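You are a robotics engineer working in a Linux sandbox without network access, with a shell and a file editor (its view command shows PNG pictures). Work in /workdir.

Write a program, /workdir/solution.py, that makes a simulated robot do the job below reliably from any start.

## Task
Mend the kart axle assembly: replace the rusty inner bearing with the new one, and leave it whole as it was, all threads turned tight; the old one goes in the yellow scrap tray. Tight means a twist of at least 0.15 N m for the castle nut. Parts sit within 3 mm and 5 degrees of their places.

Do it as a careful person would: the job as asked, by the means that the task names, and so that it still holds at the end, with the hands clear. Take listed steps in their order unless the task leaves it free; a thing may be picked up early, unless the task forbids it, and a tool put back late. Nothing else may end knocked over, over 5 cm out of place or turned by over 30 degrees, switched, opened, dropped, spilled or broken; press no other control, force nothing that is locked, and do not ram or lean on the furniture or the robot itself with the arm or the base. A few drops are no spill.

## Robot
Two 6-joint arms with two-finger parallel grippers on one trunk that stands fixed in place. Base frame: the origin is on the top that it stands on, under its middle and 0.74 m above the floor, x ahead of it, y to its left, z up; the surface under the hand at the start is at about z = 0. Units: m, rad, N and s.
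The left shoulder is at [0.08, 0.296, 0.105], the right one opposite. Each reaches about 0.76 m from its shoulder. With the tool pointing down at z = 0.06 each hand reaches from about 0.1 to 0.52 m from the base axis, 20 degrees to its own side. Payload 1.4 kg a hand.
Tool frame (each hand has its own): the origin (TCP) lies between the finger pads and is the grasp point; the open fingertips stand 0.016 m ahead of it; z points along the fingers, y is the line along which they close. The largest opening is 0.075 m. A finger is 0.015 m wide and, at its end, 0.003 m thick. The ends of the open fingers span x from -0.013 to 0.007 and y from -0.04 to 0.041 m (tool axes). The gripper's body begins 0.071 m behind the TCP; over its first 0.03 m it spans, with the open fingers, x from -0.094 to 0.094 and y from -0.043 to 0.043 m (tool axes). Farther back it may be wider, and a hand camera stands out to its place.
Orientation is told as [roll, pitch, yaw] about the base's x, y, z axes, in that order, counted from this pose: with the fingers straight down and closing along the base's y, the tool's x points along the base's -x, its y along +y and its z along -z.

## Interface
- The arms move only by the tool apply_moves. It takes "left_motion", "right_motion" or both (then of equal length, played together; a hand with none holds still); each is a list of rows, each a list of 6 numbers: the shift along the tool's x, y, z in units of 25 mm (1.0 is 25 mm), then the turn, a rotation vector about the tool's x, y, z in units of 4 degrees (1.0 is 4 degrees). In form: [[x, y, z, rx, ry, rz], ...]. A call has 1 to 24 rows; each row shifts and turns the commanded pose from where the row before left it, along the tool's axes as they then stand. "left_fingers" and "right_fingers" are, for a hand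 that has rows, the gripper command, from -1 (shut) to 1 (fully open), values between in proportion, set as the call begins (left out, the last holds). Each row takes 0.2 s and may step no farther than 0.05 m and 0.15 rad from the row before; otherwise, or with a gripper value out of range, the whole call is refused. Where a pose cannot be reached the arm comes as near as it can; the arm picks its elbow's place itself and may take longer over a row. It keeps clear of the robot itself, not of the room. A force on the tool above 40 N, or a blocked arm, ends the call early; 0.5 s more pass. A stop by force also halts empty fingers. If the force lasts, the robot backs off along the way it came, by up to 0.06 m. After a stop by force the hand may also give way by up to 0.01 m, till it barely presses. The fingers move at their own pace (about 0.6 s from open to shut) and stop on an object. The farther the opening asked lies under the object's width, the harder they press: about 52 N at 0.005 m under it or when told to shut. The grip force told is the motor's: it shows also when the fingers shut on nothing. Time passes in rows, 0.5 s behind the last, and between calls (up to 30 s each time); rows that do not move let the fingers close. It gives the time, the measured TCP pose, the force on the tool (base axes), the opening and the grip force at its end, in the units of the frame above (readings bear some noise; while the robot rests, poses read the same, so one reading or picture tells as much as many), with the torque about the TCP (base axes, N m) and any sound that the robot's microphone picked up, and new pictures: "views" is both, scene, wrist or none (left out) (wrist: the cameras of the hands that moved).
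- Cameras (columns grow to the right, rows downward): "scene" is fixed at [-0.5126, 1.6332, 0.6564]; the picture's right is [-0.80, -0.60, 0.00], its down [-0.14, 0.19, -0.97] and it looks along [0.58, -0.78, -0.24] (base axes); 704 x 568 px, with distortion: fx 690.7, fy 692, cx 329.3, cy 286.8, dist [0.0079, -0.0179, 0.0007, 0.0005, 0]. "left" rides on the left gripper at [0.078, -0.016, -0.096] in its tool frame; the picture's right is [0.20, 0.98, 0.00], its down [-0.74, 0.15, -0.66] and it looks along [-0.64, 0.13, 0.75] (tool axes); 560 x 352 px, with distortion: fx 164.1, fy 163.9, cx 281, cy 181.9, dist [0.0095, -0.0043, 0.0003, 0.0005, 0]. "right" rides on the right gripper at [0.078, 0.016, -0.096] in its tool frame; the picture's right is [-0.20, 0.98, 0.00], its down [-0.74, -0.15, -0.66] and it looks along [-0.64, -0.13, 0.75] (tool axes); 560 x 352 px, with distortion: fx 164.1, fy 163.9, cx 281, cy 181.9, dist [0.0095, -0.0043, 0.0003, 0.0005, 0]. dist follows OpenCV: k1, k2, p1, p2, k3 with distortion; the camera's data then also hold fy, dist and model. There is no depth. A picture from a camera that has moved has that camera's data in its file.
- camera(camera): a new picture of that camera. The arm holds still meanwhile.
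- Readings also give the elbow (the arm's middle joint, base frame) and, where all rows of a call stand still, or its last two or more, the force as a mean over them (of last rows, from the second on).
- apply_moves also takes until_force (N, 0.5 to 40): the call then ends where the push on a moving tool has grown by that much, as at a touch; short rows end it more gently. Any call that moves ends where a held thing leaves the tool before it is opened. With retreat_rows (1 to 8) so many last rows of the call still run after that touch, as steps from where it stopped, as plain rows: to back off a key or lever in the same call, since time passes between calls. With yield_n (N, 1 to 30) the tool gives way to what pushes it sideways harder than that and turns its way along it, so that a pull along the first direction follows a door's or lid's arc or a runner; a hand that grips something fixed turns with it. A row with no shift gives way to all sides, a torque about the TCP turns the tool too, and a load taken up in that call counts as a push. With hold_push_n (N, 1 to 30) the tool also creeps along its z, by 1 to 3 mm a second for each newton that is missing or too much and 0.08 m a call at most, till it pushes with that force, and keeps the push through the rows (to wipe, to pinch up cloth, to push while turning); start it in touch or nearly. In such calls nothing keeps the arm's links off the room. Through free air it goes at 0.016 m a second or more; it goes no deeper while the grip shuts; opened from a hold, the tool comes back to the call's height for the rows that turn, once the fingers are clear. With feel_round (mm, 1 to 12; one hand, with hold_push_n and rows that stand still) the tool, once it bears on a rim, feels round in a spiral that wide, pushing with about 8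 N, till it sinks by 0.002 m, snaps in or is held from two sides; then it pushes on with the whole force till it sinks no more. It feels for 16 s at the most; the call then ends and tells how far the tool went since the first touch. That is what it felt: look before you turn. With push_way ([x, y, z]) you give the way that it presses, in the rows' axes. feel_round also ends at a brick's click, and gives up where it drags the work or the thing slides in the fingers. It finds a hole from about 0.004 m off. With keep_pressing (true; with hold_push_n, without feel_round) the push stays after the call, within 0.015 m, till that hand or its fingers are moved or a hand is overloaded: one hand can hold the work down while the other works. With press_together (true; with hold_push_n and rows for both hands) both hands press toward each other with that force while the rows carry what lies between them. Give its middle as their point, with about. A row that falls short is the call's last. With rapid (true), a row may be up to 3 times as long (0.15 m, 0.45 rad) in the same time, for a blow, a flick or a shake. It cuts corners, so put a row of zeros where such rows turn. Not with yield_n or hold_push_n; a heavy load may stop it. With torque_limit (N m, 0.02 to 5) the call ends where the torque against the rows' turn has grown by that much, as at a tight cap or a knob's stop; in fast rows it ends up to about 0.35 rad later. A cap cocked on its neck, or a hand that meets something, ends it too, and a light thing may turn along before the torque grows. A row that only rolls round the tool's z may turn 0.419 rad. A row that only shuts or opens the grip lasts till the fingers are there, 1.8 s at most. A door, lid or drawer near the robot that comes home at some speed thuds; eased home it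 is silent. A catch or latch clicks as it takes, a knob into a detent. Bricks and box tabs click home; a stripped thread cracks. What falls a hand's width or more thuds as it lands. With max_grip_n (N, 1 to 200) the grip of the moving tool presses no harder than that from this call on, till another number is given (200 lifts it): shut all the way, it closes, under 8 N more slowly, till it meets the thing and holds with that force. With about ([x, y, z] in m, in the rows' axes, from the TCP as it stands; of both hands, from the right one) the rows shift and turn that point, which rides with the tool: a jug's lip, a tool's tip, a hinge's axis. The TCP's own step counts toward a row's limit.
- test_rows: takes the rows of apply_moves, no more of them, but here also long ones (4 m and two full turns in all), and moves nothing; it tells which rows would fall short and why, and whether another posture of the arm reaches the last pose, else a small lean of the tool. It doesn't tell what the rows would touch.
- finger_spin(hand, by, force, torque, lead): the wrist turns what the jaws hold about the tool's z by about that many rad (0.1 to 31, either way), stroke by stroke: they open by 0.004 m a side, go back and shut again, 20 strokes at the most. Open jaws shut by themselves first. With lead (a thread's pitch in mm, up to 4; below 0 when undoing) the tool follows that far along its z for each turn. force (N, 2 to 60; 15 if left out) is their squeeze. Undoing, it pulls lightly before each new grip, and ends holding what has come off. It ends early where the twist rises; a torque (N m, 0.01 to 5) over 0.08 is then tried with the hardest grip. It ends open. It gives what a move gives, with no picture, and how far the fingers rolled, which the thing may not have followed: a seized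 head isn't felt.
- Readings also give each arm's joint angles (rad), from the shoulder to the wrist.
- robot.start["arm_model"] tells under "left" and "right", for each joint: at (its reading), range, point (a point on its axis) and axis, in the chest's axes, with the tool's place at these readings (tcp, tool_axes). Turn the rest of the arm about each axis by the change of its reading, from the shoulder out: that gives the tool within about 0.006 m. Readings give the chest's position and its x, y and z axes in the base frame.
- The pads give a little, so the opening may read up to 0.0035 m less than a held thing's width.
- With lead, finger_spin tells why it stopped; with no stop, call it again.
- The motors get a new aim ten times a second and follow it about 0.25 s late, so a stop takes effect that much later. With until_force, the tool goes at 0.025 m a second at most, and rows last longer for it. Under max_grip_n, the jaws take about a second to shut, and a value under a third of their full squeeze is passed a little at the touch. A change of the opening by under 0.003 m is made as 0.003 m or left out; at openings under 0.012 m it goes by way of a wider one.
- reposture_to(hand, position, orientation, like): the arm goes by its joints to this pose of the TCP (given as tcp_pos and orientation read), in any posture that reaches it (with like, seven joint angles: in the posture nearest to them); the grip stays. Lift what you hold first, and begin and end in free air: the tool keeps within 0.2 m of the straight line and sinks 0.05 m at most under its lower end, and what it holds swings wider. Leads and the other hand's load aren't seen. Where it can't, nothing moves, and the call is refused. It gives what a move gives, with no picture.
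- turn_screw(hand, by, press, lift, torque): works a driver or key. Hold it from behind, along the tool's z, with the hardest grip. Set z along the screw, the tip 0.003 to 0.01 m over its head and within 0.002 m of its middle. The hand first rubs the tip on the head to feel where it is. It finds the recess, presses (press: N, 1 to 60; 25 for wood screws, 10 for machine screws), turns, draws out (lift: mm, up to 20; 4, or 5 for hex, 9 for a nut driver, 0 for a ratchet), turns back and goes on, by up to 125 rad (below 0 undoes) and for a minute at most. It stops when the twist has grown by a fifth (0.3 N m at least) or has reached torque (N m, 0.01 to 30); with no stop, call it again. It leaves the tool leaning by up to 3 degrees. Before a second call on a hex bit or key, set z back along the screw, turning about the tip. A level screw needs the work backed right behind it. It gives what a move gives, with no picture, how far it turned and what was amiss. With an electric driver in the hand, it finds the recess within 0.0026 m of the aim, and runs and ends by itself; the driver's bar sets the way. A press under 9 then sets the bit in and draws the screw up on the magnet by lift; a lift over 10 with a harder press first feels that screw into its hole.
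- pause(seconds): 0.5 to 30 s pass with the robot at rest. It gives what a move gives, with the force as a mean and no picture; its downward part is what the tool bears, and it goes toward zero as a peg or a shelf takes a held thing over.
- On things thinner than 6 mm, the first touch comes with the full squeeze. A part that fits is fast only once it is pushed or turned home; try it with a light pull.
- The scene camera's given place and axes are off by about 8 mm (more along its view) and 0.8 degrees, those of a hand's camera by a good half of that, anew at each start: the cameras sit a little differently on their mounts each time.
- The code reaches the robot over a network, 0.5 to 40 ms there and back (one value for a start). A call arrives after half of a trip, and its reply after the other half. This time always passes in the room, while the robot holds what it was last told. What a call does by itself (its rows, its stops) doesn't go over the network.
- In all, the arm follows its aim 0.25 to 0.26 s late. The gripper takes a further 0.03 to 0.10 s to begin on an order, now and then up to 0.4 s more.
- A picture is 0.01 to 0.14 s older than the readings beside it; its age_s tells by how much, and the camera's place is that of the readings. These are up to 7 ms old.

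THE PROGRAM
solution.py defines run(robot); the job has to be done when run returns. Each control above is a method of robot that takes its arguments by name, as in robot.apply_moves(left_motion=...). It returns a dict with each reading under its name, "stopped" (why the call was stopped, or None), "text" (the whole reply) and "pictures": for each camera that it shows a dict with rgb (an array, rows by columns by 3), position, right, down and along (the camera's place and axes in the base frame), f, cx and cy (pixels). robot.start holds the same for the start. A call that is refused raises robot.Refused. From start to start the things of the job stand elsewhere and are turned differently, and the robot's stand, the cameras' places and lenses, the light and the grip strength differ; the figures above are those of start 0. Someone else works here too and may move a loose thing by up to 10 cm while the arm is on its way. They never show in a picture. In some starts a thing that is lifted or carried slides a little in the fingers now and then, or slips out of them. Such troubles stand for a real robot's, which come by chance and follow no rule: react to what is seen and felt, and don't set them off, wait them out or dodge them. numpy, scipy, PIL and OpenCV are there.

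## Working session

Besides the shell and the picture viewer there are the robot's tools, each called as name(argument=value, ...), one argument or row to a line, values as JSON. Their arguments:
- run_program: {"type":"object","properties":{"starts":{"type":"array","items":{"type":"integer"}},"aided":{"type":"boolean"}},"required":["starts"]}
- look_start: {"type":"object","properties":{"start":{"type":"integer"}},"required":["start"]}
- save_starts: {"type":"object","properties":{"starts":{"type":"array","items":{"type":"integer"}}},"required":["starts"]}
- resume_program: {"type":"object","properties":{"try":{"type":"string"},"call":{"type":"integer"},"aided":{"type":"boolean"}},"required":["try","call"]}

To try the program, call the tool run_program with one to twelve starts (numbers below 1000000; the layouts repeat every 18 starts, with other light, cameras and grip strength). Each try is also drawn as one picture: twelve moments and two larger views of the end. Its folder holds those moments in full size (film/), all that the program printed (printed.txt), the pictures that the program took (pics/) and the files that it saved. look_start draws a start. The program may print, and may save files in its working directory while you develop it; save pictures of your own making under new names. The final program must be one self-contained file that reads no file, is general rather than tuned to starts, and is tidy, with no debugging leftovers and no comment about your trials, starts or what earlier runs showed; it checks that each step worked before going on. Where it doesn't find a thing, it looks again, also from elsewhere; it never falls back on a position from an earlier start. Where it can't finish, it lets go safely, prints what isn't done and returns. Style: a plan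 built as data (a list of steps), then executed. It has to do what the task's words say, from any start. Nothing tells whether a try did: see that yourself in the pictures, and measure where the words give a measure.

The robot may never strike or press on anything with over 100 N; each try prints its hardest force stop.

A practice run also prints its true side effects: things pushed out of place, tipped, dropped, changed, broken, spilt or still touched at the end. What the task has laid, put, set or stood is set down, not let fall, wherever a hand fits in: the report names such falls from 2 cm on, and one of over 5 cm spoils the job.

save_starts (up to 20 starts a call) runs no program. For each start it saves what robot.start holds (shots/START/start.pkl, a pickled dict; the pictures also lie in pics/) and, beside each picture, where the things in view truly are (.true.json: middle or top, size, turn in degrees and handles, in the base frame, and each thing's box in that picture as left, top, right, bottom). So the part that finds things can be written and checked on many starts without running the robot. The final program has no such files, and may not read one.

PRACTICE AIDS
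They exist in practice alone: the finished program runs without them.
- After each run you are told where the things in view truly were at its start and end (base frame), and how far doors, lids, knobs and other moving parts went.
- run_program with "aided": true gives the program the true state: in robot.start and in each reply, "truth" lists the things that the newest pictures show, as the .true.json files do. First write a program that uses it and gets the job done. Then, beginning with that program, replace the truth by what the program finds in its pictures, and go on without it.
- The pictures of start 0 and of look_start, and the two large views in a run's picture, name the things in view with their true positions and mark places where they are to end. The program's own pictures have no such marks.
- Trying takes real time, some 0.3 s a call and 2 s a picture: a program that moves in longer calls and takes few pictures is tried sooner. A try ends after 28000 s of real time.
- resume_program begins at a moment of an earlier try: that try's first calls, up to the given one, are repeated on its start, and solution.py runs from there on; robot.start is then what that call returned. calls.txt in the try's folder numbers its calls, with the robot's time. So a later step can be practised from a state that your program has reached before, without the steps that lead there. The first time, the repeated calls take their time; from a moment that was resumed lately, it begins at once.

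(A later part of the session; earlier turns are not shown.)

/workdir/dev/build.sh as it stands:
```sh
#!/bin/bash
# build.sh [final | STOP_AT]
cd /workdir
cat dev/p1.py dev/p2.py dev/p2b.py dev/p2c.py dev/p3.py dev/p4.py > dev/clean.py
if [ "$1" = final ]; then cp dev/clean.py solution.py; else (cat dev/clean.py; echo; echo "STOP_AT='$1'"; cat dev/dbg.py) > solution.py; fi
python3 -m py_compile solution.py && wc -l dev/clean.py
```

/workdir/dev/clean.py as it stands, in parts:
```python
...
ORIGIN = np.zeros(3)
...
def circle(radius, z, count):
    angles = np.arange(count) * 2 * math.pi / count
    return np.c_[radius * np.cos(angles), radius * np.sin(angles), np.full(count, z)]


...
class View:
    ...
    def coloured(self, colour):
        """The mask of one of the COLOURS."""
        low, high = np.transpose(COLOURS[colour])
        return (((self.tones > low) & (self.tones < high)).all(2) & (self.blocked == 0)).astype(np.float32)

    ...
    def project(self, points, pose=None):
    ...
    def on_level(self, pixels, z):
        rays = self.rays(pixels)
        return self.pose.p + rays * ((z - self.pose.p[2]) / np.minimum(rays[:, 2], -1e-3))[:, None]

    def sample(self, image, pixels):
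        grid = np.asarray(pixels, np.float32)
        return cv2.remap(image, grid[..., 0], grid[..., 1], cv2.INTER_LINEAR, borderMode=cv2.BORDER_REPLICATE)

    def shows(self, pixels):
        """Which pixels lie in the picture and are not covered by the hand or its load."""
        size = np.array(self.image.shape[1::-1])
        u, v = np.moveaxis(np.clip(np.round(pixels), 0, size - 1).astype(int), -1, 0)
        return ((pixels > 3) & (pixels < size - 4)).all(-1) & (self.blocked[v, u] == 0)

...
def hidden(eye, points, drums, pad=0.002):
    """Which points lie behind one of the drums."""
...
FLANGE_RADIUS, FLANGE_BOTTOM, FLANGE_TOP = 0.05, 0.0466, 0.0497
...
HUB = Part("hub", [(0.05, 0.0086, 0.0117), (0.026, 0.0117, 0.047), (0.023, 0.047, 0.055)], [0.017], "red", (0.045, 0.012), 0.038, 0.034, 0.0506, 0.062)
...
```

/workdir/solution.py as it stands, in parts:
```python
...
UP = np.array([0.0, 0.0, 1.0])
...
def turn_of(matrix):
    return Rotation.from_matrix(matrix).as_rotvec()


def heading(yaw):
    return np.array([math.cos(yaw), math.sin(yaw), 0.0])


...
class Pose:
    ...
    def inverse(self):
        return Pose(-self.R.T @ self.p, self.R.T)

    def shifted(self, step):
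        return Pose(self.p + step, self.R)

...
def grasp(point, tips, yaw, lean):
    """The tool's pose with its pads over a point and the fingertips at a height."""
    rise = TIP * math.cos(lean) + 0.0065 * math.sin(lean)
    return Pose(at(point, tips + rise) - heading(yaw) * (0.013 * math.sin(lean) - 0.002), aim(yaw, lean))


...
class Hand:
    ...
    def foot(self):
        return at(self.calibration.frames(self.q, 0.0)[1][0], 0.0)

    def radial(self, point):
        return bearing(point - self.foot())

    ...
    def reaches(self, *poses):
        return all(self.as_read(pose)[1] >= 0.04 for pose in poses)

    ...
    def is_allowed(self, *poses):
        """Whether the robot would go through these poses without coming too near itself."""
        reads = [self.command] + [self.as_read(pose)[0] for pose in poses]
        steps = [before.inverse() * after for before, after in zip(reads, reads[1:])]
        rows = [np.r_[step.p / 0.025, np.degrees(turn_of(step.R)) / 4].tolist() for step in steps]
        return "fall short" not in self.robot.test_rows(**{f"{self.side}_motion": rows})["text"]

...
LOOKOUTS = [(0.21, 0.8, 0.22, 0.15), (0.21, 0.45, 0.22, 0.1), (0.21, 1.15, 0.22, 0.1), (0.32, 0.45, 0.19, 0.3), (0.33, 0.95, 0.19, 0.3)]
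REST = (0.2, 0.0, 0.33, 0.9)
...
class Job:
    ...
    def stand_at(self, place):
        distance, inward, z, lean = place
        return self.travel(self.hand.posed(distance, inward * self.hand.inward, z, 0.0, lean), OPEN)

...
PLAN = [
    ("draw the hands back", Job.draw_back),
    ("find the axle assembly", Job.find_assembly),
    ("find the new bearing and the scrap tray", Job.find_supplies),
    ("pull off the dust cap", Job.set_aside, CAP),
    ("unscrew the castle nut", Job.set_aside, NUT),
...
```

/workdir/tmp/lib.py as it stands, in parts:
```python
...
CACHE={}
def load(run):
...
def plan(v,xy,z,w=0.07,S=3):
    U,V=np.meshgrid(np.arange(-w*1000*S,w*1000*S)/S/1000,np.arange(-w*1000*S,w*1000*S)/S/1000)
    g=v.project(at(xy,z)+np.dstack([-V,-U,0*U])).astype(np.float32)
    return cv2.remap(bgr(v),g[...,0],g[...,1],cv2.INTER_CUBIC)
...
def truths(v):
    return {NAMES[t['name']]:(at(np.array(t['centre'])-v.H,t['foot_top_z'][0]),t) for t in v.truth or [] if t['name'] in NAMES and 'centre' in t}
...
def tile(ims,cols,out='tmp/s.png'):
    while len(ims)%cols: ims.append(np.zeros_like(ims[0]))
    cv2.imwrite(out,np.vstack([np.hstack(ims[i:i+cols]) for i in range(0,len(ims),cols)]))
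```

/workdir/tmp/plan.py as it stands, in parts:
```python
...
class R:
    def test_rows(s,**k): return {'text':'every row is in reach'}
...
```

```bash
cd /workdir && sed -n 288,312p dev/p4.py && cat dev/dbg.py && cat dev/x1.py && cat tmp/h3.py && cat tmp/lib.py && cat tmp/summ.py && ls runs
```

```text
    def close_on(self, part, point, yaw, lean):
        """Grips a part on the table; for a flat one the fingertips feel for the table first."""
        hand, flat = self.hand, part.hold < 0.003
        pose = grasp(point, 0.0 if flat else part.hold, yaw, lean)
        self.spurned.append(pose)
        hand.go(grasp(point, part.height + 0.005, yaw, lean), 0.001)
        depth = 0.007 * flat
        left = hand.lower(pose.shifted(-UP * depth)) - depth
        if left > 0.0045:
            raise Mishap(f"the fingers met something beside the {part.name}")
        table = left * flat
        hand.trim(pose.shifted(UP * left), tries=4)
        hand.take(part, at(point, table))
        self.spurned.pop()
        self.bench.remove(part)
        hand.rise(0.025, 0.01)

    def set_down(self, point, yaw):
        """Stands the load on the table or in the tray and lets go; gives where it stands."""
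        hand, load = self.hand, self.hand.load
        self.spurned.append(load.tool(point, yaw))
        hand.go(load.tool(point + UP * 0.018, yaw), 0.002, 3)
        left = hand.lower(load.tool(point - UP * 0.01, yaw)) - 0.01
        if left > 0.01:
            hand.rise(0.03)


import pickle, time as _time, functools, traceback
np.set_printoptions(suppress=True, linewidth=200)
def mm(v): return np.round(np.asarray(v)*1000,1)
def dg(v): return np.round(np.degrees(v),1)
_LOGF=open('trace.txt','w'); _N=[0]; SHOTS=[]; _STACK=[]; _T=[0.0]; _JOB=[None]
def note(*a): print('#',*a,file=_LOGF,flush=True)
def _show(a):
    if isinstance(a,Part): return a.name
    if isinstance(a,Hand): return a.side
    if isinstance(a,Pose): return f'P{mm(a.p)}{dg(attitude(a))}'
    if isinstance(a,np.ndarray): return str(mm(a)) if a.size<=3 else f'arr{mm(a.mean(0))}'
    if isinstance(a,(float,np.floating)): return str(round(float(a),4))
    if isinstance(a,tuple): return '('+','.join(map(_show,a))+')'
    if isinstance(a,list): return f'list{len(a)}'
    if isinstance(a,View): return f'view{getattr(a,"n","")}'
    if callable(a): return ''
    return str(a)
_call=Hand.call
def _traced(self, control, **a):
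    r=_call(self, control, **a); _N[0]+=1; _T[0]=r.get('time',0)
    if control!='camera':
        e=self.read_pose().minus(self.command); p=self.pose()
        extra=[l for l in r['text'].split('\n') if not l.startswith(('left_','right_','time','chest','head','truth','pictures','stops so far')) and 'joints allow' not in l]
        print(_N[0],self.side[0],r['time'],'at',mm(p.p),dg(attitude(p)),'lag',mm(e[:3]),dg(e[3:]),'F',self.reading('force'),'Tz',self.reading('ft_torque')[2],'w',round(self.width*1000,1),'rows',len(a.get(self.side+'_motion',[])),' | '.join(extra)[:300],file=_LOGF,flush=True)
    else: print(_N[0],self.side[0],'picture',file=_LOGF,flush=True)
    return r
Hand.call=_traced
_picture=Hand.picture
def _kept(self):
    v=_picture(self); v.truth=self.reply.get('truth'); v.n=_N[0]
    b=_JOB[0].bench if _JOB[0] else None
    v.rec=dict(n=v.n,side=self.side,rgb=v.image.astype(np.uint8),K=v.K,dist=v.dist,p=v.pose.p,R=v.pose.R,truth=v.truth,blocked=np.packbits(v.blocked),width=self.width,tag='/'.join(_STACK),drums=b and b.drums(),lying=b and {k.name:x for k,x in b.lying.items()})
    SHOTS.append(v.rec); return v
Hand.picture=_kept
_place=Hand.place
def _placed(self,view):
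    _place(self,view)
    if hasattr(view,'rec'): view.rec.update(p=view.pose.p,R=view.pose.R)
Hand.place=_placed
def _wrap(owner,name,stack=False):
    f=owner[name] if isinstance(owner,dict) else getattr(owner,name)
    @functools.wraps(f)
    def g(*a,**k):
        args=' '.join(_show(x) for x in (a if isinstance(owner,dict) else a[1:]))
        if stack: _STACK.append(f'{name} {args}'[:32].strip()); note('>'*len(_STACK),name,args)
        try: r=f(*a,**k)
        except Exception as e:
            note('!!',name,args,repr(e)); raise
        finally:
            if stack: _STACK.pop()
        if not stack or r is not None: note('  =',name,args,'->',_show(r))
        return r
    if isinstance(owner,dict): owner[name]=g
    else: setattr(owner,name,g)
for _n in 'calibrate locate locate_tray pick_up close_on set_down park take_off unscrew screw_on recover rest'.split(): _wrap(Job,_n,True)
for _n in 'choose_grip free_spot tighten nut_is_loose'.split(): _wrap(Job,_n)
for _n in 'lower is_allowed'.split(): _wrap(Hand,_n)
_fs=fit_stand
def fit_stand(view,*a):
    r=_fs(view,*a); note('  stand share',round(r[0],2)); return r
_fse=fit_seat
def fit_seat(*a):
    r=_fse(*a); note('  seat share',round(r[0],2)); return r
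_fp=find_part
def find_part(view,part,covers,hint=None):
    r=_fp(view,part,covers,hint)
    note('  find',part.name,'view',view.n,'hint',_show(hint),'->',_show(r),'' if r is None else round(float(agreement(view,part,Pose(r),np.zeros((1,3)),0.04,covers)[0]),2)); return r
_ft=find_tray
def find_tray(view,covers):
    r=_ft(view,covers); note('  tray view',view.n,round(r[0],2),_show(r[1])); return r
def _extra(job,tag):
    _STACK.append(tag); v=job.hand.picture(); _STACK.pop(); h=job.hand
    v.rec.update(tool=(h.pose().p,h.pose().R),offset=h.load and h.load.offset,held=h.load and h.load.part.name)
_wd=Job.withdraw
def _wd2(self): _wd(self); _extra(self,'after')
Job.withdraw=_wd2
_of=Job.offer
def _of2(self,seat,yaw,*a):
    self.travel(self.hand.load.tool(UP*(self.bench.top()+0.018),yaw)); _extra(self,'held'); return _of(self,seat,yaw,*a)
Job.offer=_of2
_pk=Job.free_spot
def _pk2(self): _extra(self,'off'); return _pk(self)
Job.free_spot=_pk2
_co=Job.close_on
def _co2(self,*a): _co(self,*a); _extra(self,'lifted')
Job.close_on=_co2
_attempt=attempt
def attempt(job,robot,action,*arguments):
    _JOB[0]=job; name=' '.join([action.__name__]+[_show(a) for a in arguments]); note('=====',name)
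    if STOP_AT and name.startswith(STOP_AT): raise KeyboardInterrupt
    def logged(job,*a):
        try: action(job,*a)
        except Exception as e:
            print(f'[{_T[0]:.0f}s #{_N[0]}] {name}: {e!r}'); note('!!!!',name,repr(e)); raise
    return _attempt(job,robot,logged,*arguments)
_run=run
def run(robot):
    try: _run(robot)
    except KeyboardInterrupt: pass
    except Exception: print(traceback.format_exc()[-1200:])
    finally:
        print(f'end {_T[0]:.0f}s calls {_N[0]} cpu {_time.process_time():.0f}',[ (h.side[0],h.calibrated) for h in _JOB[0].hands])
        pickle.dump(dict(shots=SHOTS,bare=_JOB[0].bench.bare),open('shots.pkl','wb'))

def experiment(job):
    job.take_off(NUT)
    hand=job.hand; load=hand.load; low,high=job.nut_swing(hand,load.lean); yaw=high
    job.travel(load.tool(UP*0.145,yaw))
    seat=NUT.seat+THREAD
    bottom=lambda: hand.pose()(load.offset)
    for method in ('spiral','feel'):
        for ahead,aside in ((2.5,0),(-2.5,1),(0,3),(1,-3),(4.5,0)):
            offset=(ahead*heading(yaw)+aside*heading(yaw+math.pi/2))/1000
            hand.go(load.tool(offset+UP*0.131,yaw),0.001,4)
            left=hand.lower(load.tool(offset+UP*(seat-0.006),yaw))-0.006
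            t=_T[0]; z0=bottom()[2]; msg=''
            if left>0.003:
                if method=='spiral':
                    for k in range(3):
                        u=(np.arange(1,25)+24*k)/8
                        hand.move(*[load.tool(offset+heading(math.tau*a)*(0.003+0.0011*a)+UP*(z0-0.005),yaw) for a in u])
                        msg+=f' {mm(bottom())}'
                        if bottom()[2]<z0-0.002: break
                    hand.move(load.tool(bottom(),yaw))
                else:
                    r=hand.call('apply_moves',**{f'{hand.side}_motion':[[0.0]*6]*3},hold_push_n=8,feel_round=5,push_way=(hand.pose().R.T@-UP).tolist())
                    msg=f' {mm(bottom())} '+' | '.join(l for l in r['text'].split('\n') if not l.startswith(('left_','right_','time','chest','head','truth','pictures','stops so far')))[:200]
                    hand.command=hand.read_pose(); hand.play_rows([[0.0]*6]); msg+=f' lag after still {mm(hand.read_pose().minus(hand.command)[:3])}'
            print(method,(ahead,aside),'left',mm(left),f'{_T[0]-t:.0f}s',msg)
            hand.rise(0.016)
            if method=='feel': print('   free lag',mm(hand.read_pose().minus(hand.command)[:3]))
PLAN[4]=("x",experiment); del PLAN[5:]
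import glob,os; exec(open('tmp/lib.py').read())
runs=sorted((os.path.basename(p) for p in glob.glob('runs/019_*')),key=lambda r:int(r.split('start')[1]))
ORDER=[NEW,SPACER,HUB,OUTER,COLLAR,NUT,CAP]
def mounted(v):
    return [p for p in [OLD]+ORDER if any(np.allclose(p.drums(UP*p.seat)[0],d,atol=0.0101) and abs(d[2]-p.steps[0][0])<1e-6 and abs(d[4]-d[3]-p.steps[0][2]+p.steps[0][1])<1e-6 for d in v.drums[2:])]
def stud_angle(view, place, covers):
    points = place + np.vstack([circle(0.037, z, 360) for z in (0.016, 0.021, 0.026)])
    pixels = view.project(points)
    behind = view.on_level(pixels, place[2]+0.0117)
    seen = view.shows(pixels) & ~hidden(view.pose.p, points, [d for d in covers if d[2]<0.04]) & (np.linalg.norm((behind-place)[:,:2],axis=1)<0.048)
    pale = (1-view.sample(view.coloured("red"), pixels[None])[0])*seen
    profile = gaussian_filter1d(pale.reshape(-1,90).sum(0)/np.maximum(seen.reshape(-1,90).sum(0),1),3,mode='wrap')
    return profile.argmax(), profile.max(), np.median(profile)
pos={p:[] for p in ORDER+[OLD]}; neg={p:[] for p in ORDER+[OLD]}
for run in runs:
    out=[]
    for v in load(run):
        T=truths(v); m=mounted(v)
        near=np.linalg.norm(v.pose.p[:2])<0.14 and v.pose.p[2]>0.19
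        if HUB in m and HUB in T and (v.tag.endswith('after') or v.tag.startswith('take_off hub') and not v.tag.endswith('off') or v.tag.startswith('take_off dust') and not v.tag.endswith('off')):
            a,pk,md=stud_angle(v,UP*HUB.seat,v.drums); out.append('%+.0f(%.1f)'%(math.remainder(a-45-T[HUB][1]['yaw'],90),pk-md))
        if near and (v.tag.endswith('after') or v.tag.startswith('take_off') and not v.tag.endswith('off')) and m:
            top=m[-1]
            if top is NEW and v.tag.startswith('take_off'): top=OLD
            def sc(p):
                pose,a=fit_part(v,p,Pose(UP*p.seat),0.002,FLAT,AXLE[1:] if 0 else [(0,0,0.006,0.036,AXLE_TIP)] if p not in (CAP,NUT) else [])
                pts=pose(circle(*p.patch,24)); 
                return a, v.sample(v.coloured(p.colour),v.project(pts)[None]).mean()
            pos[top].append(sc(top))
            nxt=SPACER if top is OLD else (ORDER+[None])[ORDER.index(top)+1]
            if nxt: neg[nxt].append(sc(nxt))
    pass
    CACHE.clear()
for p in pos:
    P,N=np.array(pos[p]),np.array(neg[p]).reshape(-1,2)
    print(p.name,len(P),'pos agree',np.round(np.percentile(P[:,0],[0,10,50]),2),'col',np.round(np.percentile(P[:,1],[0,10,50]),2),len(N) and ('neg',np.round(np.percentile(N[:,0],[50,90,100]),2),np.round(np.percentile(N[:,1],[50,90,100]),2)))
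import pickle
exec(open('dev/clean.py').read())
np.set_printoptions(suppress=True,linewidth=200)
HUBS={0:(.265,-.12),1:(.265,-.07),2:(.315,.03),5:(.315,.03),11:(.315,.03),3:(.165,-.07),4:(.315,-.07),10:(.315,-.07),6:(.215,-.02),7:(.315,-.12),14:(.315,-.12),8:(.315,-.02),9:(.215,.03),12:(.215,.03),13:(.265,-.02),15:(.265,.03),16:(.215,-.12),17:(.315,.08)}
def hub_of(run): return at(HUBS[int(run.split('start')[1])%18],0)
CACHE={}
def load(run):
    if run in CACHE: return CACHE[run]
    out=[]; d=pickle.load(open(f'runs/{run}/shots.pkl','rb'))
    for s in d['shots']:
        v=View.__new__(View); v.image=s['rgb'].astype(np.float32); v.K=s['K']; v.dist=s['dist']; v.pose=v.given=Pose(s['p'],s['R'])
        v.blocked=np.unpackbits(s['blocked']).reshape(v.image.shape[:2]); v.known_slopes={}; v.rec=s
        for k in ('truth','width','tag','n','drums','lying','side'): setattr(v,k,s[k])
        v.H=hub_of(run); v.run=run; out.append(v)
    CACHE[run]=out; return out
def shot(run,n): return next(v for v in load(run) if v.n==n)
def bgr(v): return np.ascontiguousarray((255*(v.image[:,:,::-1]/255)**0.7).astype(np.uint8))
def rect(v,xy,z0,z1,w=0.03,S=6,grid=True):
    d=unit(at(xy,0)-at(v.pose.p,0)); s=np.cross(d,UP)
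    U,Z=np.meshgrid(np.arange(-w*1000*S,w*1000*S)/S/1000,np.arange(z1*1000*S,z0*1000*S,-1)/S/1000)
    P=at(xy,0)+U[...,None]*s+Z[...,None]*UP
    g=v.project(P).astype(np.float32)
    im=cv2.remap(bgr(v),g[...,0],g[...,1],cv2.INTER_CUBIC)
    if grid:
        for z in np.arange(np.ceil(z0*100),z1*100):
            y=int((z1-z/100)*1000*S); cv2.putText(im,str(int(z*10)),(2,y),0,0.4,(0,255,255),1)
            for u in np.arange(-w*1000,w*1000,5): cv2.circle(im,(int((u+w*1000)*S),y),1,(0,255,0),-1)
    return im
def plan(v,xy,z,w=0.07,S=3):
    U,V=np.meshgrid(np.arange(-w*1000*S,w*1000*S)/S/1000,np.arange(-w*1000*S,w*1000*S)/S/1000)
    g=v.project(at(xy,z)+np.dstack([-V,-U,0*U])).astype(np.float32)
    return cv2.remap(bgr(v),g[...,0],g[...,1],cv2.INTER_CUBIC)
NAMES={'dust cap':CAP,'castle nut':NUT,'axle collar':COLLAR,'flanged outer bearing':OUTER,'kart hub':HUB,'bearing spacer tube':SPACER,'rusty inner bearing':OLD,'new bearing':NEW}
PARTS={p.name:p for p in NAMES.values()}
def truths(v):
    return {NAMES[t['name']]:(at(np.array(t['centre'])-v.H,t['foot_top_z'][0]),t) for t in v.truth or [] if t['name'] in NAMES and 'centre' in t}
def overlay(v,part,pose,w=45,S=3,label=''):
    P,_=part.outline(pose.inverse()(v.pose.p)); px=v.project(pose(P)); c=np.clip(px.mean(0),0,[559,351]).astype(int)
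    im=cv2.copyMakeBorder(bgr(v),w,w,w,w,0)[c[1]:c[1]+2*w,c[0]:c[0]+2*w]
    im=cv2.resize(im,None,fx=S,fy=S,interpolation=cv2.INTER_CUBIC)
    for p in px: cv2.circle(im,tuple(((p-c+w+.5)*S).astype(int)),1,(0,255,0),-1)
    cv2.putText(im,label,(3,12),0,0.42,(0,255,255),1); return im
def tile(ims,cols,out='tmp/s.png'):
    while len(ims)%cols: ims.append(np.zeros_like(ims[0]))
    cv2.imwrite(out,np.vstack([np.hstack(ims[i:i+cols]) for i in range(0,len(ims),cols)]))
import sys,re
for run in sys.argv[1:]:
    print('---',run); cur=None; t=0; n=0; items=[]; t0=0; n0=0
    def flush():
        if cur: print(f'{cur[:22]:22s} #{n0:<4d}{t-t0:4.0f}s',' '.join(items)[:330])
    for l in open(f'runs/{run}/trace.txt'):
        if l.startswith('# ====='): flush(); cur=l[8:].strip(); items=[]; t0=t; n0=n
        elif l[0]!='#':
            w=l.split(); n=int(w[0])
            if w[2]!='picture': t=float(w[2])
            if 'snap' in l: items.append('SNAP')
            if 'thud' in l: items.append('THUD')
            if 'reach' in l: items.append(f'REACH#{n}')
            if 'stopped' in l: items.append(f'STOP#{n}')
        elif '= lower' in l: items.append('L%.1f'%(float(l.split('->')[1])*1000))
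        elif '!!!!' in l: items.append(f'!!#{n}'+l.split('(',1)[1].strip()[:45])
        elif 'stand share' in l: items.append('s'+l.split()[-1])
        elif l.startswith('#   find'):
            m=re.search(r'hint (None|\[.*?\]) -> (None|\[.*?\]) *(\S*)',l); 
            if m[2]=='None': items.append('f-')
            else:
                p=[float(x) for x in m[2][1:-1].split()]
                if m[1]=='None': items.append(f'f({p[0]:.0f},{p[1]:.0f}){m[3]}')
                else: h=[float(x) for x in m[1][1:-1].split()]; items.append(f'f({p[0]-h[0]:+.1f},{p[1]-h[1]:+.1f}){m[3]}')
        elif '= free_spot' in l: items.append('spot'+re.sub(r' +',' ',l.split('->')[1].strip()))
        elif '= tighten' in l: items.append('T'+l.split()[-1][0])
        elif '= nut_is_loose' in l: items.append('N'+l.split()[-1][0])
        elif 'tray view' in l and 'find_ass' not in cur: items.append('tray'+' '.join(l.split()[4:7]))
        elif l.startswith('# *'): items.append(l[3:].strip())
    flush()
002_start1
003_start1
004_start1
004_start6
005_start1
005_start13
005_start2
005_start5
005_start6
006_start1
007_start1
008_start1
009_start1
010_start1
011_start1
011_start13
012_start1
012_start13
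013_start1
014_start1
015_start1
016_start1
016_start6
017_start0
017_start1
017_start2
017_start3
018_start1
018_start2
018_start4
018_start6
019_start0
019_start10
019_start12
019_start13
019_start15
019_start16
019_start17
019_start3
019_start5
019_start7
019_start8
019_start9
020_start0
020_start5
020_start9
```

View /workdir/start0/pics/000_scene.png

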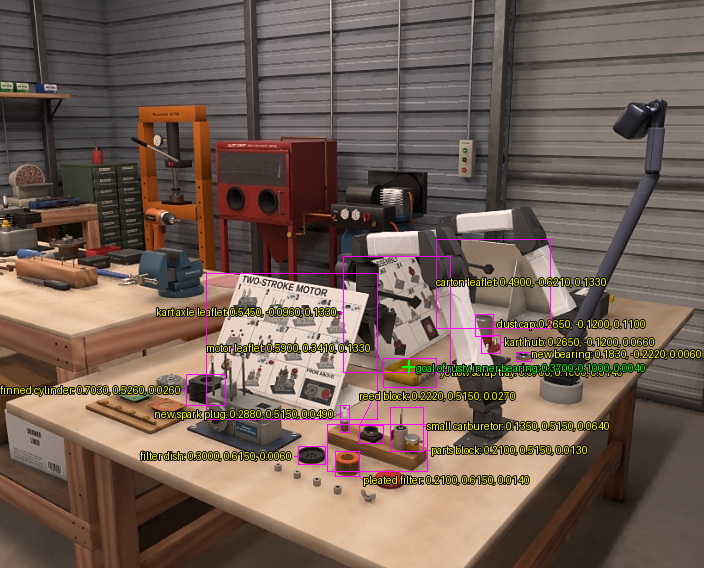

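```bash
cd /workdir && python3 tmp/summ.py 019_start12 019_start16 019_start3 | cut -c1-360; grep -n "is_allowed\|choose_grip\|> \|find " runs/019_start16/trace.txt | tail -50 | cut -c1-200
```

```text
--- 019_start12
draw_back              #0      5s 
find_assembly          #4     38s s0.99 s1.0 s1.0 s0.98 s0.81 s0.92 s0.98 f(134,97)0.87
find_supplies          #32     0s 
set_aside dust cap     #32    31s s0.99 L-0.8 spot([120. 0. 0.],-0.7747) L9.0 f(+1.6,+0.4)0.76
set_aside castle nut   #61   213s s0.81 NF NF NT spot([ 0. 120. 0.],-0.7642) L13.0 f(+1.0,-0.3)0.74
set_aside collar       #179   29s s0.84 L8.1 spot([ 60. 100. 0.],-0.6635) L12.1 f(+1.2,-0.3)0.84
set_aside outer bearin #207   52s s0.86 L-1.9 !!#222'the fingers missed the outer bearing') s0.85 L-0.3 !!#237'the fingers missed the outer bearing') s0.79 L0.2 spot([-120. 20. 0.],-1.441) L10.4 f(+0.5,-3.5)0.63
set_aside hub          #260   34s s0.93 L-1.6 spot([ -40. -140. 0.],-1.3016) L8.7 f(+0.7,-0.1)0.78
set_aside spacer       #290   31s s1.0 L-0.3 spot([-100. -60. 0.],-1.4128) L10.0 f(+0.7,-1.5)0.88
scrap rusty bearing    #319   34s s1.0 L-0.2 tray1.1 arr[110.9 217.2 L11.9
mount new bearing      #347  211s f(+26.5,-59.4)0.77 f- f(-1.3,-1.0)0.89 f- f(+0.0,-0.3)0.89 f- f(+0.8,+1.0)0.87 f- f(-1.3,-1.5)0.9 !!#365'the new bearing could not be approached') REACH#366 f- f(+0.6,+0.3)0.88 f- f(+0.0,+0.5)0.89 f- f(+0.1,+0.3)0.88 f- f(+0.2,+0.0)0.88 f- f(+0.3,+0.2)0.88 !!#386'the new bearing could not be approached') REACH#387 f- f(-0.5,
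<lambda>               #449    9s REACH#450
--- 019_start16
draw_back              #0      5s 
find_assembly          #4     38s s0.99 s1.0 s0.98 s0.99 s0.78 s0.98 s0.94 f- f- f(-130,-27)0.95
find_supplies          #32     0s 
set_aside dust cap     #32    28s s0.97 L-0.8 spot([ 40. -120. 0.],0.2948) L8.8 f(-1.0,-0.3)0.74
set_aside castle nut   #57   204s s0.67 NF NF NT spot([-120. 40. 0.],1.4292) L13.4 f(+1.0,-2.5)0.69
set_aside collar       #158   30s s0.88 L6.3 spot([100. -80. 0.],0.3697) L10.1 f(+0.2,-0.3)0.84
set_aside outer bearin #187   28s s0.91 L-1.5 spot([-80. 100. 0.],1.3175) L8.9 f(+0.9,-0.5)0.8
set_aside hub          #213   34s s0.74 L-1.0 spot([-20. 180. 0.],1.2177) L10.7 f(+1.0,+0.0)0.82
set_aside spacer       #244   31s s1.0 L-1.1 spot([120. 0. 0.],0.5783) L9.9 f(+2.6,+0.5)0.93
scrap rusty bearing    #272   33s s1.0 L-1.1 tray1.21 arr[112.6 226.4 L9.5
mount new bearing      #300  298s s1.0 s1.0 s0.98 s1.0 s0.94 s1.0 s1.0 !!#336'the new bearing could not be approached') REACH#337 !!#352'the new bearing could not be approached') !!#369'the new bearing could not be approached') REACH#370 !!#385'the new bearing could not be approached') !!#402'the new bearing could not be approached')
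<lambda>               #402    7s REACH#403
--- 019_start3
draw_back              #0      5s 
find_assembly          #4     38s s0.98 s1.0 s0.99 s0.98 s0.81 s0.99 s0.95 f(-59,127)0.86
find_supplies          #32     0s 
set_aside dust cap     #32    30s s0.97 L-2.0 spot([120. 0. 0.],0.8081) L9.3 f(+0.1,-0.6)0.85
set_aside castle nut   #60   204s s0.79 NF NF NT spot([ 80. -100. 0.],0.6308) L12.3 f(-0.8,-0.6)0.74
set_aside collar       #164   26s s0.93 L7.4 spot([120. 60. 0.],1.5253) L9.9 f(+0.8,-0.8)0.94
set_aside outer bearin #189   29s s0.9 L-0.7 spot([ 20. 120. 0.],0.6442) L8.2 f(+0.2,-0.7)0.85
set_aside hub          #216   32s s0.94 L-0.4 spot([ 100. -180. 0.],0.2471) L8.9 f(-0.3,-0.3)0.84
set_aside spacer       #242   32s s1.0 L-0.8 spot([120. -80. 0.],0.6017) L9.2 f(+0.3,-0.8)0.92
scrap rusty bearing    #270   33s s1.0 L-0.3 tray1.02 arr[108.7 221.2 L5.6
mount new bearing      #298   44s f(+1.7,+0.2)0.87 L6.7 L6.8
mount spacer           #340   46s f(-0.1,-0.7)0.91 L-0.7 L5.7
mount hub              #389   47s f(-0.3,-1.3)0.84 L-1.1 L6.1
mount outer bearing    #436   36s f(-0.8,-1.2)0.83 L-1.4 L7.5
mount collar           #473   34s f(+1.0,-2.3)0.87 L7.1 L7.0
screw castle nut       #510  265s f(-1.5,-1.0)0.79 L7.8 L11.6 L11.4 L11.9 L6.3 STOP#672 TT
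press dust cap         #679   44s f(-0.3,-0.7)0.85 L-1.3 L7.3 SNAP L5.7
stand_down             #725    7s 
627:#   = is_allowed P[-126.8  -29.8   78.2][133.1  28.6] P[-126.8  -29.8   18.2][133.1  28.6] -> False
628:#   = is_allowed P[-133.4  -28.9   78.2][30.  28.6] P[-133.4  -28.9   18.2][30.  28.6] -> False
629:#   = is_allowed P[-126.1  -28.8   78.2][150.3  28.6] P[-126.1  -28.8   18.2][150.3  28.6] -> False
630:#   = is_allowed P[-125.1  -29.4   77.9][150.3  34.4] P[-125.1  -29.4   17.9][150.3  34.4] -> False
631:#   = is_allowed P[-133.9  -27.7   78.2][12.8 28.6] P[-133.9  -27.7   18.2][12.8 28.6] -> False
632:#   = is_allowed P[-135.   -27.9   77.9][12.8 34.4] P[-135.   -27.9   17.9][12.8 34.4] -> False
633:#   = is_allowed P[-134.   -26.4   78.2][-4.4 28.6] P[-134.   -26.4   18.2][-4.4 28.6] -> False
634:#   = is_allowed P[-135.1  -26.3   77.9][-4.4 34.4] P[-135.1  -26.3   17.9][-4.4 34.4] -> False
635:#   = choose_grip new bearing [-129.7  -26.7    0. ] -> (left,-1.8117,0.5)
636:# >> rest 
640:#   = choose_grip new bearing [-129.7  -26.7    0. ] -> (right,2.3238,0.5)
641:# >> rest 
647:# > recover 
650:# > pick_up new bearing
651:#   = is_allowed P[-126.8  -29.8   78.2][133.1  28.6] P[-126.8  -29.8   18.2][133.1  28.6] -> False
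652:#   = is_allowed P[-133.4  -28.9   78.2][30.  28.6] P[-133.4  -28.9   18.2][30.  28.6] -> False
653:#   = is_allowed P[-126.1  -28.8   78.2][150.3  28.6] P[-126.1  -28.8   18.2][150.3  28.6] -> False
654:#   = is_allowed P[-125.1  -29.4   77.9][150.3  34.4] P[-125.1  -29.4   17.9][150.3  34.4] -> False
655:#   = is_allowed P[-133.9  -27.7   78.2][12.8 28.6] P[-133.9  -27.7   18.2][12.8 28.6] -> False
656:#   = is_allowed P[-135.   -27.9   77.9][12.8 34.4] P[-135.   -27.9   17.9][12.8 34.4] -> False
657:#   = is_allowed P[-134.   -26.4   78.2][-4.4 28.6] P[-134.   -26.4   18.2][-4.4 28.6] -> False
658:#   = is_allowed P[-135.1  -26.3   77.9][-4.4 34.4] P[-135.1  -26.3   17.9][-4.4 34.4] -> False
659:#   = choose_grip new bearing [-129.7  -26.7    0. ] -> (left,-1.8117,0.5)
660:# >> rest 
664:#   = choose_grip new bearing [-129.7  -26.7    0. ] -> (right,2.3238,0.5)
665:# >> rest 
669:#   = is_allowed P[-126.8  -29.8   78.2][133.1  28.6] P[-126.8  -29.8   18.2][133.1  28.6] -> False
670:#   = is_allowed P[-133.4  -28.9   78.2][30.  28.6] P[-133.4  -28.9   18.2][30.  28.6] -> False
671:#   = is_allowed P[-126.1  -28.8   78.2][150.3  28.6] P[-126.1  -28.8   18.2][150.3  28.6] -> False
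672:#   = is_allowed P[-125.1  -29.4   77.9][150.3  34.4] P[-125.1  -29.4   17.9][150.3  34.4] -> False
673:#   = is_allowed P[-133.9  -27.7   78.2][12.8 28.6] P[-133.9  -27.7   18.2][12.8 28.6] -> False
674:#   = is_allowed P[-135.   -27.9   77.9][12.8 34.4] P[-135.   -27.9   17.9][12.8 34.4] -> False
675:#   = is_allowed P[-134.   -26.4   78.2][-4.4 28.6] P[-134.   -26.4   18.2][-4.4 28.6] -> False
676:#   = is_allowed P[-135.1  -26.3   77.9][-4.4 34.4] P[-135.1  -26.3   17.9][-4.4 34.4] -> False
677:#   = choose_grip new bearing [-129.7  -26.7    0. ] -> (left,-1.8117,0.5)
678:# >> rest 
682:#   = choose_grip new bearing [-129.7  -26.7    0. ] -> (right,2.3238,0.5)
683:# >> rest 
687:#   = is_allowed P[-126.8  -29.8   78.2][133.1  28.6] P[-126.8  -29.8   18.2][133.1  28.6] -> False
688:#   = is_allowed P[-133.4  -28.9   78.2][30.  28.6] P[-133.4  -28.9   18.2][30.  28.6] -> False
689:#   = is_allowed P[-126.1  -28.8   78.2][150.3  28.6] P[-126.1  -28.8   18.2][150.3  28.6] -> False
690:#   = is_allowed P[-125.1  -29.4   77.9][150.3  34.4] P[-125.1  -29.4   17.9][150.3  34.4] -> False
691:#   = is_allowed P[-133.9  -27.7   78.2][12.8 28.6] P[-133.9  -27.7   18.2][12.8 28.6] -> False
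692:#   = is_allowed P[-135.   -27.9   77.9][12.8 34.4] P[-135.   -27.9   17.9][12.8 34.4] -> False
693:#   = is_allowed P[-134.   -26.4   78.2][-4.4 28.6] P[-134.   -26.4   18.2][-4.4 28.6] -> False
694:#   = is_allowed P[-135.1  -26.3   77.9][-4.4 34.4] P[-135.1  -26.3   17.9][-4.4 34.4] -> False
695:#   = choose_grip new bearing [-129.7  -26.7    0. ] -> (left,-1.8117,0.5)
696:# >> rest 
703:# > recover 
705:# > rest 
```

```bash
cd /workdir && cat tmp/plan.py; cat tmp/moved.py; nproc; free -g
```

```text
import pickle,time,sys
exec(open('dev/clean.py').read())
np.set_printoptions(suppress=True,linewidth=220)
L=pickle.load(open('tmp/layouts.pkl','rb'))
class R:
    def test_rows(s,**k): return {'text':'every row is in reach'}
def setup(s):
    r=R(); r.start=pickle.load(open(f'shots/{s}/start.pkl','rb')); T=L[s]
    H=at((T.get('kart hub') or T['dust cap'])['centre'],0); j=Job(r)
    for h in j.hands: h.forget(-H)
    j.hands.sort(key=lambda h: np.linalg.norm(h.foot())); j.hand=j.hands[0]
    b=j.bench; b.bare[:]=1; b.tray=np.array([[.105+x,.22+y,0] for x,y in((-.055,-.065),(.055,-.065),(.055,.065),(-.055,.065))])
    b.put(NEW,at(T['new bearing']['centre'],0)-H if 'new bearing' in T else np.array([0.1,0.1,0]))
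    return j,H
if __name__=='__main__':
  ims=[]
  for s in range(18):
    j,H=setup(s); b=j.bench; h=j.hand; t0=time.time(); out=[]
    for part, point, ignored in ((NEW, b.lying[NEW], ()), (OLD, j.tray_spot(), ("tray",))):
        try:
            g,yaw,lean=j.choose_grip(part, point, *b.mounted, *ignored); out.append(f'{part.name[:3]}:{g.side[0]} t{yaw-g.radial(point):.2f} l{lean:.1f} r{np.linalg.norm(point-g.foot()):.2f}')
            j.reserved=np.vstack([j.reserved,hand_points(grasp(point,point[2],yaw,lean),part.gap)])
        except Mishap as e: out.append(str(e))
    l=next(j.leans(h,NUT),None); sw=l and j.nut_swing(h,l)
    out.append(f'nut l{l} {sw and np.round(np.degrees(np.array(sw)-h.radial(ORIGIN)))}')
    im=np.full((300,300,3),255,np.uint8); P=lambda p:(int(150-p[1]*400),int(150-p[0]*400))
    for p in j.reserved: cv2.circle(im,P(p),1,(200,200,255),-1)
    for part in (CAP,NUT,COLLAR,OUTER,HUB,SPACER):
        lean=next(j.leans(h,part)); pose=grasp(ORIGIN,part.seat+part.hold,0,lean)
        h.load=Load(part,pose.inverse()(UP*part.seat),lean); b.remove(part)
        try: spot,yaw=j.free_spot(); b.put(part,spot); out.append(f'{yaw-h.radial(spot):.1f}/{np.linalg.norm(spot):.2f}')
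        except Mishap as e: out.append('NONE')
        h.load=None
    for d in b.drums()+j.robot_drums(): cv2.circle(im,P(d),int(d[2]*400),(0,0,0),1)
    for p,x in b.lying.items(): cv2.putText(im,p.name[:3],P(x),0,0.35,(255,0,0))
    cv2.putText(im,str(s),(5,15),0,0.5,(0,0,255)); cv2.rectangle(im,(0,0),(299,299),(0,0,0)); ims.append(im)
    print(s,h.side[0],round(np.linalg.norm(h.foot()),3),*out,f'{time.time()-t0:.1f}s',sep=' | ')
  cv2.imwrite('tmp/s.png',np.vstack([np.hstack(ims[i:i+6]) for i in (0,6,12)]))
import glob,os,sys; exec(open('tmp/lib.py').read())
runs=sorted((os.path.basename(p) for pat in sys.argv[1:] for p in glob.glob(f'runs/{pat}*')),key=lambda r:int(r.split('start')[1]))
for run in runs:
    last={}; out=[]
    for s in pickle.load(open(f'runs/{run}/shots.pkl','rb'))['shots']:
        for t in s['truth'] or []:
            if 'centre' not in t: continue
            c=np.array(t['centre']); n=t['name']
            if n not in NAMES and n in last and np.abs(c-last[n]).max()>0.0015: out.append(f"#{s['n']} {n} {np.round((c-last[n])*1000)}")
            if n in NAMES and t['tilt']>5: out.append(f"#{s['n']} {n} tilt {t['tilt']}")
            last[n]=c
    print(run,*out[:6])
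2
               total        used        free      shared  buff/cache   available
Mem:               3           0           3           0           0           3
Swap:              0           0           0
```

```bash
cd /workdir && cat > dev/x2.py <<'EOF'

def experiment(job):
    for hand in job.hands:
        job.hand=hand; job.stand_at(LOOKOUTS[0]); job.stand_at(REST)
    import re
    texts={}
    def test(hand,*poses):
        reads=[hand.command]+list(poses)
        steps=[a.inverse()*b for a,b in zip(reads,reads[1:])]
        rows=[np.r_[s.p/0.025,np.degrees(turn_of(s.R))/4].tolist() for s in steps]
        t=hand.robot.test_rows(**{f"{hand.side}_motion":rows})["text"]
        k=re.sub(r'[-\d.]+','#',t)[:260]
        texts.setdefault(k,(len(texts),t)); return '.' if 'fall short' not in t else str(texts[k][0])
    hand=job.hands[0]; job.hand=hand; job.stand_at(LOOKOUTS[0])
    for r in (0.10,0.13,0.155,0.18,0.20):
        for lean in (-0.3,0.0,0.15,0.3,0.5):
            out=''
            for turn in (-1.5,-0.9,-0.45,0,0.45,0.9,1.5):
                p=hand.foot()+r*heading(1.41); pose=grasp(p,0.001,1.41+turn,lean)
                out+=test(hand,pose.shifted(UP*0.06),pose)+('' if hand.reaches(pose,pose.shifted(UP*0.06)) else 'x')+' '
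            print('R',r,lean,out)
    job.stand_at(REST)
    hand=job.hands[1]; job.hand=hand; job.stand_at(LOOKOUTS[2])
    for lean in (0.3,0.5,0.7):
        out=''
        p=np.array([0.085,-0.147,0])
        for turn in (-1.5,-0.9,-0.45,0,0.45,0.9,1.5):
            pose=grasp(p,0.001,hand.radial(p)+turn,lean)
            out+=test(hand,pose.shifted(UP*0.06),pose)+('' if hand.reaches(pose,pose.shifted(UP*0.06)) else 'x')+' '
        print('L',lean,out)
    for k,(i,t) in texts.items(): print(i,t[:420])
PLAN[1]=("x",experiment); del PLAN[2:]
EOF
dev/build.sh "" && cat dev/x2.py >> solution.py
```

```text
1522 dev/clean.py
```

run_program(
  starts=[16],
  aided=true,
)

```text
start 16: the program ran to its end; ended at 38 s after 207 calls; force stops 0; side effects: none; picture: runs/021_start16/film.png
truly, at the start (base frame, m): new bearing middle [0.085, -0.146, 0.006], turned 140.0 degrees; kart hub middle [0.215, -0.12, 0.066], turned -90.0 degrees; dust cap middle [0.215, -0.12, 0.11], turned -90.0 degrees; yellow scrap tray top [0.32, 0.1, 0.004], turned -90.0 degrees; yellow scrap tray middle [0.32, 0.1, 0.014], turned -90.0 degrees; motor leaflet middle [0.54, 0.341, 0.133], turned 180.0 degrees; kart axle leaflet middle [0.532, -0.031, 0.133], turned -78.0 degrees; carton leaflet middle [0.44, -0.621, 0.133], turned 0.0 degrees; new spark plug middle [0.238, 0.515, 0.049], turned 180.0 degrees; reed block middle [0.172, 0.515, 0.027], turned 180.0 degrees; parts block middle [0.16, 0.515, 0.013], turned 180.0 degrees; finned cylinder middle [0.653, 0.526, 0.026], turned -174.0 degrees; small carburetor middle [0.085, 0.515, 0.064], turned 180.0 degrees
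truly, at the end (base frame, m): new bearing middle [0.085, -0.146, 0.006], turned 140.0 degrees; kart hub middle [0.215, -0.12, 0.066], turned -90.0 degrees; dust cap middle [0.215, -0.12, 0.11], turned -90.0 degrees; yellow scrap tray top [0.32, 0.1, 0.004], turned -90.0 degrees; yellow scrap tray middle [0.32, 0.1, 0.014], turned -90.0 degrees; kart axle leaflet middle [0.532, -0.031, 0.133], turned -78.0 degrees; small carburetor middle [0.085, 0.515, 0.064], turned 180.0 degrees
R 0.1 -0.3 0 1 2 3 0 0 0 
R 0.1 0.0 0 0 3 0 0 0 0 
R 0.1 0.15 0 0 3 0 0 0 0 
R 0.1 0.3 0 0 4 0 0 0 0 
R 0.1 0.5 0x 0 0 0 0 0 0x 
R 0.13 -0.3 0 2 . . 2 0 0 
R 0.13 0.0 4 3 . 3 3 4 4 
R 0.13 0.15 4 3 . 1 1 4 4 
R 0.13 0.3 4 4 3 1 0 4 4 
R 0.13 0.5 4 4 3 0 0 0 4 
R 0.155 -0.3 3 . . 3 3 1 4 
R 0.155 0.0 3 . . 3 3 3 3 
R 0.155 0.15 3 . . 3 3 3 3 
R 0.155 0.3 3 3 . 1 1 3 3 
R 0.155 0.5 3 3 . 1 1 3 3 
R 0.18 -0.3 . . . 3 3 3 1 
R 0.18 0.0 . . . . . . . 
R 0.18 0.15 . . . 3 . . . 
R 0.18 0.3 . . . 3 3 . . 
R 0.18 0.5 . . . 1 1 . . 
R 0.2 -0.3 . . . 3 1 3 1 
R 0.2 0.0 . . . . 3 . 3 
R 0.2 0.15 . . . . . . . 
R 0.2 0.3 . . . . . . . 
R 0.2 0.5 . . . 1 . . . 
L 0.3 6 6 . . 6 6 6 
L 0.5 6 . . . 7 8 7 
L 0.7 6 . . 6 7 8 7 
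0 right hand would fall short: row 1, 2 (row 1: the arm would meet the robot's body; short by 0.026 m and 0.14 rad; no clear posture reaches the last pose from here)
1 right hand would fall short: row 1, 2 (row 1: the arm would meet the robot's body; short by 0.004 m and 0.017 rad; no clear posture reaches the last pose from here; it does with the tool turned by [0.07, 0.244, -0.052] rad about the base axes)
2 right hand would fall short: row 2 (row 2: the arm would meet the robot's body; short by 0.059 m and 0.0 rad; another posture of the arm reaches the last pose)
3 right hand would fall short: row 2 (row 2: the arm would meet the robot's body; short by 0.061 m and 0.0 rad; no clear posture reaches the last pose from here; it does with the tool turned by [-0.209, -0.14, 0.052] rad about the base axes)
4 right hand would fall short: row 2 (row 2: the arm would meet the robot's body; short by 0.059 m and 0.0 rad; no clear posture reaches the last pose from here)
5 every row is in reach
6 left hand would fall short: row 2 (row 2: the arm would meet the robot's body; short by 0.045 m and 0.0 rad; no clear posture reaches the last pose from here; it does with the tool turned by [-0.489, -0.07, 0.157] rad about the base axes)
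7 left hand would fall short: row 1, 2 (row 1: the arm would meet the robot's body; short by 0.048 m and 0.035 rad; no clear posture reaches the last pose from here; it does with the tool turned by [-0.227, 0.401, -0.244] rad about the base axes)
8 left hand would fall short: row 1, 2 (row 1: the arm would meet the robot's body; short by 0.099 m and 0.209 rad; no clear posture reaches the last pose from here)
end 38s calls 11 cpu 6 [('r', False), ('l', False)]
```

```bash
cd /workdir && cat > tmp/h6.py <<'EOF'
import glob,os; exec(open('tmp/lib.py').read())
runs=sorted((os.path.basename(p) for p in glob.glob('runs/019_*')),key=lambda r:int(r.split('start')[1]))
def stud_angle(view, covers):
    points = np.vstack([circle(0.037, HUB.seat + z, 720) for z in (0.016, 0.021, 0.026)])
    pixels = view.project(points)
    behind = view.on_level(pixels, FLANGE_TOP)
    seen = view.shows(pixels) & ~hidden(view.pose.p, points, [d for d in covers if d[2]<0.04]) & (np.linalg.norm(behind[:,:2],axis=1)<0.048)
    pale = (1-view.sample(view.coloured("red"), pixels[None])[0])*seen
    profile = gaussian_filter1d(pale.reshape(-1,180).sum(0)/np.maximum(seen.reshape(-1,180).sum(0),1),10,mode='wrap')
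    return profile.argmax()/2, profile.max(), np.median(profile)
ims=[]
for run in runs:
    out=[]
    for v in load(run):
        T=truths(v)
        on=any(abs(d[2]-0.05)<1e-6 and d[3]>0.03 for d in v.drums)
        if on and HUB in T and (v.tag.endswith('after') or v.tag.startswith('take_off') and not v.tag.endswith('off') or v.tag=='calibrate'):
            a,pk,md=stud_angle(v,v.drums); e=math.remainder(a-45-T[HUB][1]['yaw'],90)
            if v.tag=='calibrate' and e!=e: continue
            out.append('%s%+.1f'%({'c':'c','a':'a','t':'t'}[v.tag[0]]+(v.tag[9] if v.tag[0]=='t' else ''),e)+('' if abs(T[HUB][1]['yaw']+90)<1 else '[%.0f]'%(T[HUB][1]['yaw']+90)))
            if v.tag=='take_off hub' and len(ims)<6: ims.append(plan(v,ORIGIN,0.059,0.06,3))
    print(run,*out); CACHE.clear()
tile(ims,3)
EOF
python3 tmp/h6.py
```

```text
019_start0 c+15.0 c+14.5 c+15.0 c+1.0 c-1.0 c+0.0 c+3.0 c-2.0 c+1.0 c+0.0 td-0.5 tc+0.0 tc-1.0 to+0.5 th+0.5 a+0.0[-1] a-0.5[-1] a+0.0[-1] a+2.0[-1] a-0.5[-1]
019_start3 c+30.0 c-15.5 c+30.5 c+1.5 c+0.0 c-1.5 c-1.0 c-6.5 c+1.0 c+1.0 td+0.5 tc+0.0 tc+0.5 to+0.0 th+0.0[-18] a-0.5[-18] a+0.5[-18] a+2.5[-18] a-1.0[-18] a+0.5[-18]Traceback (most recent call last):
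  File "/workdir/tmp/h6.py", line 20, in <module>
    out.append('%s%+.1f'%({'c':'c','a':'a','t':'t'}[v.tag[0]]+(v.tag[9] if v.tag[0]=='t' else ''),e)+('' if abs(T[HUB][1]['yaw']+90)<1 else '[%.0f]'%(T[HUB][1]['yaw']+90)))
                          ~~~~~~~~~~~~~~~~~~~~~~~~~^^^^^^^^^^
KeyError: 'r'
```

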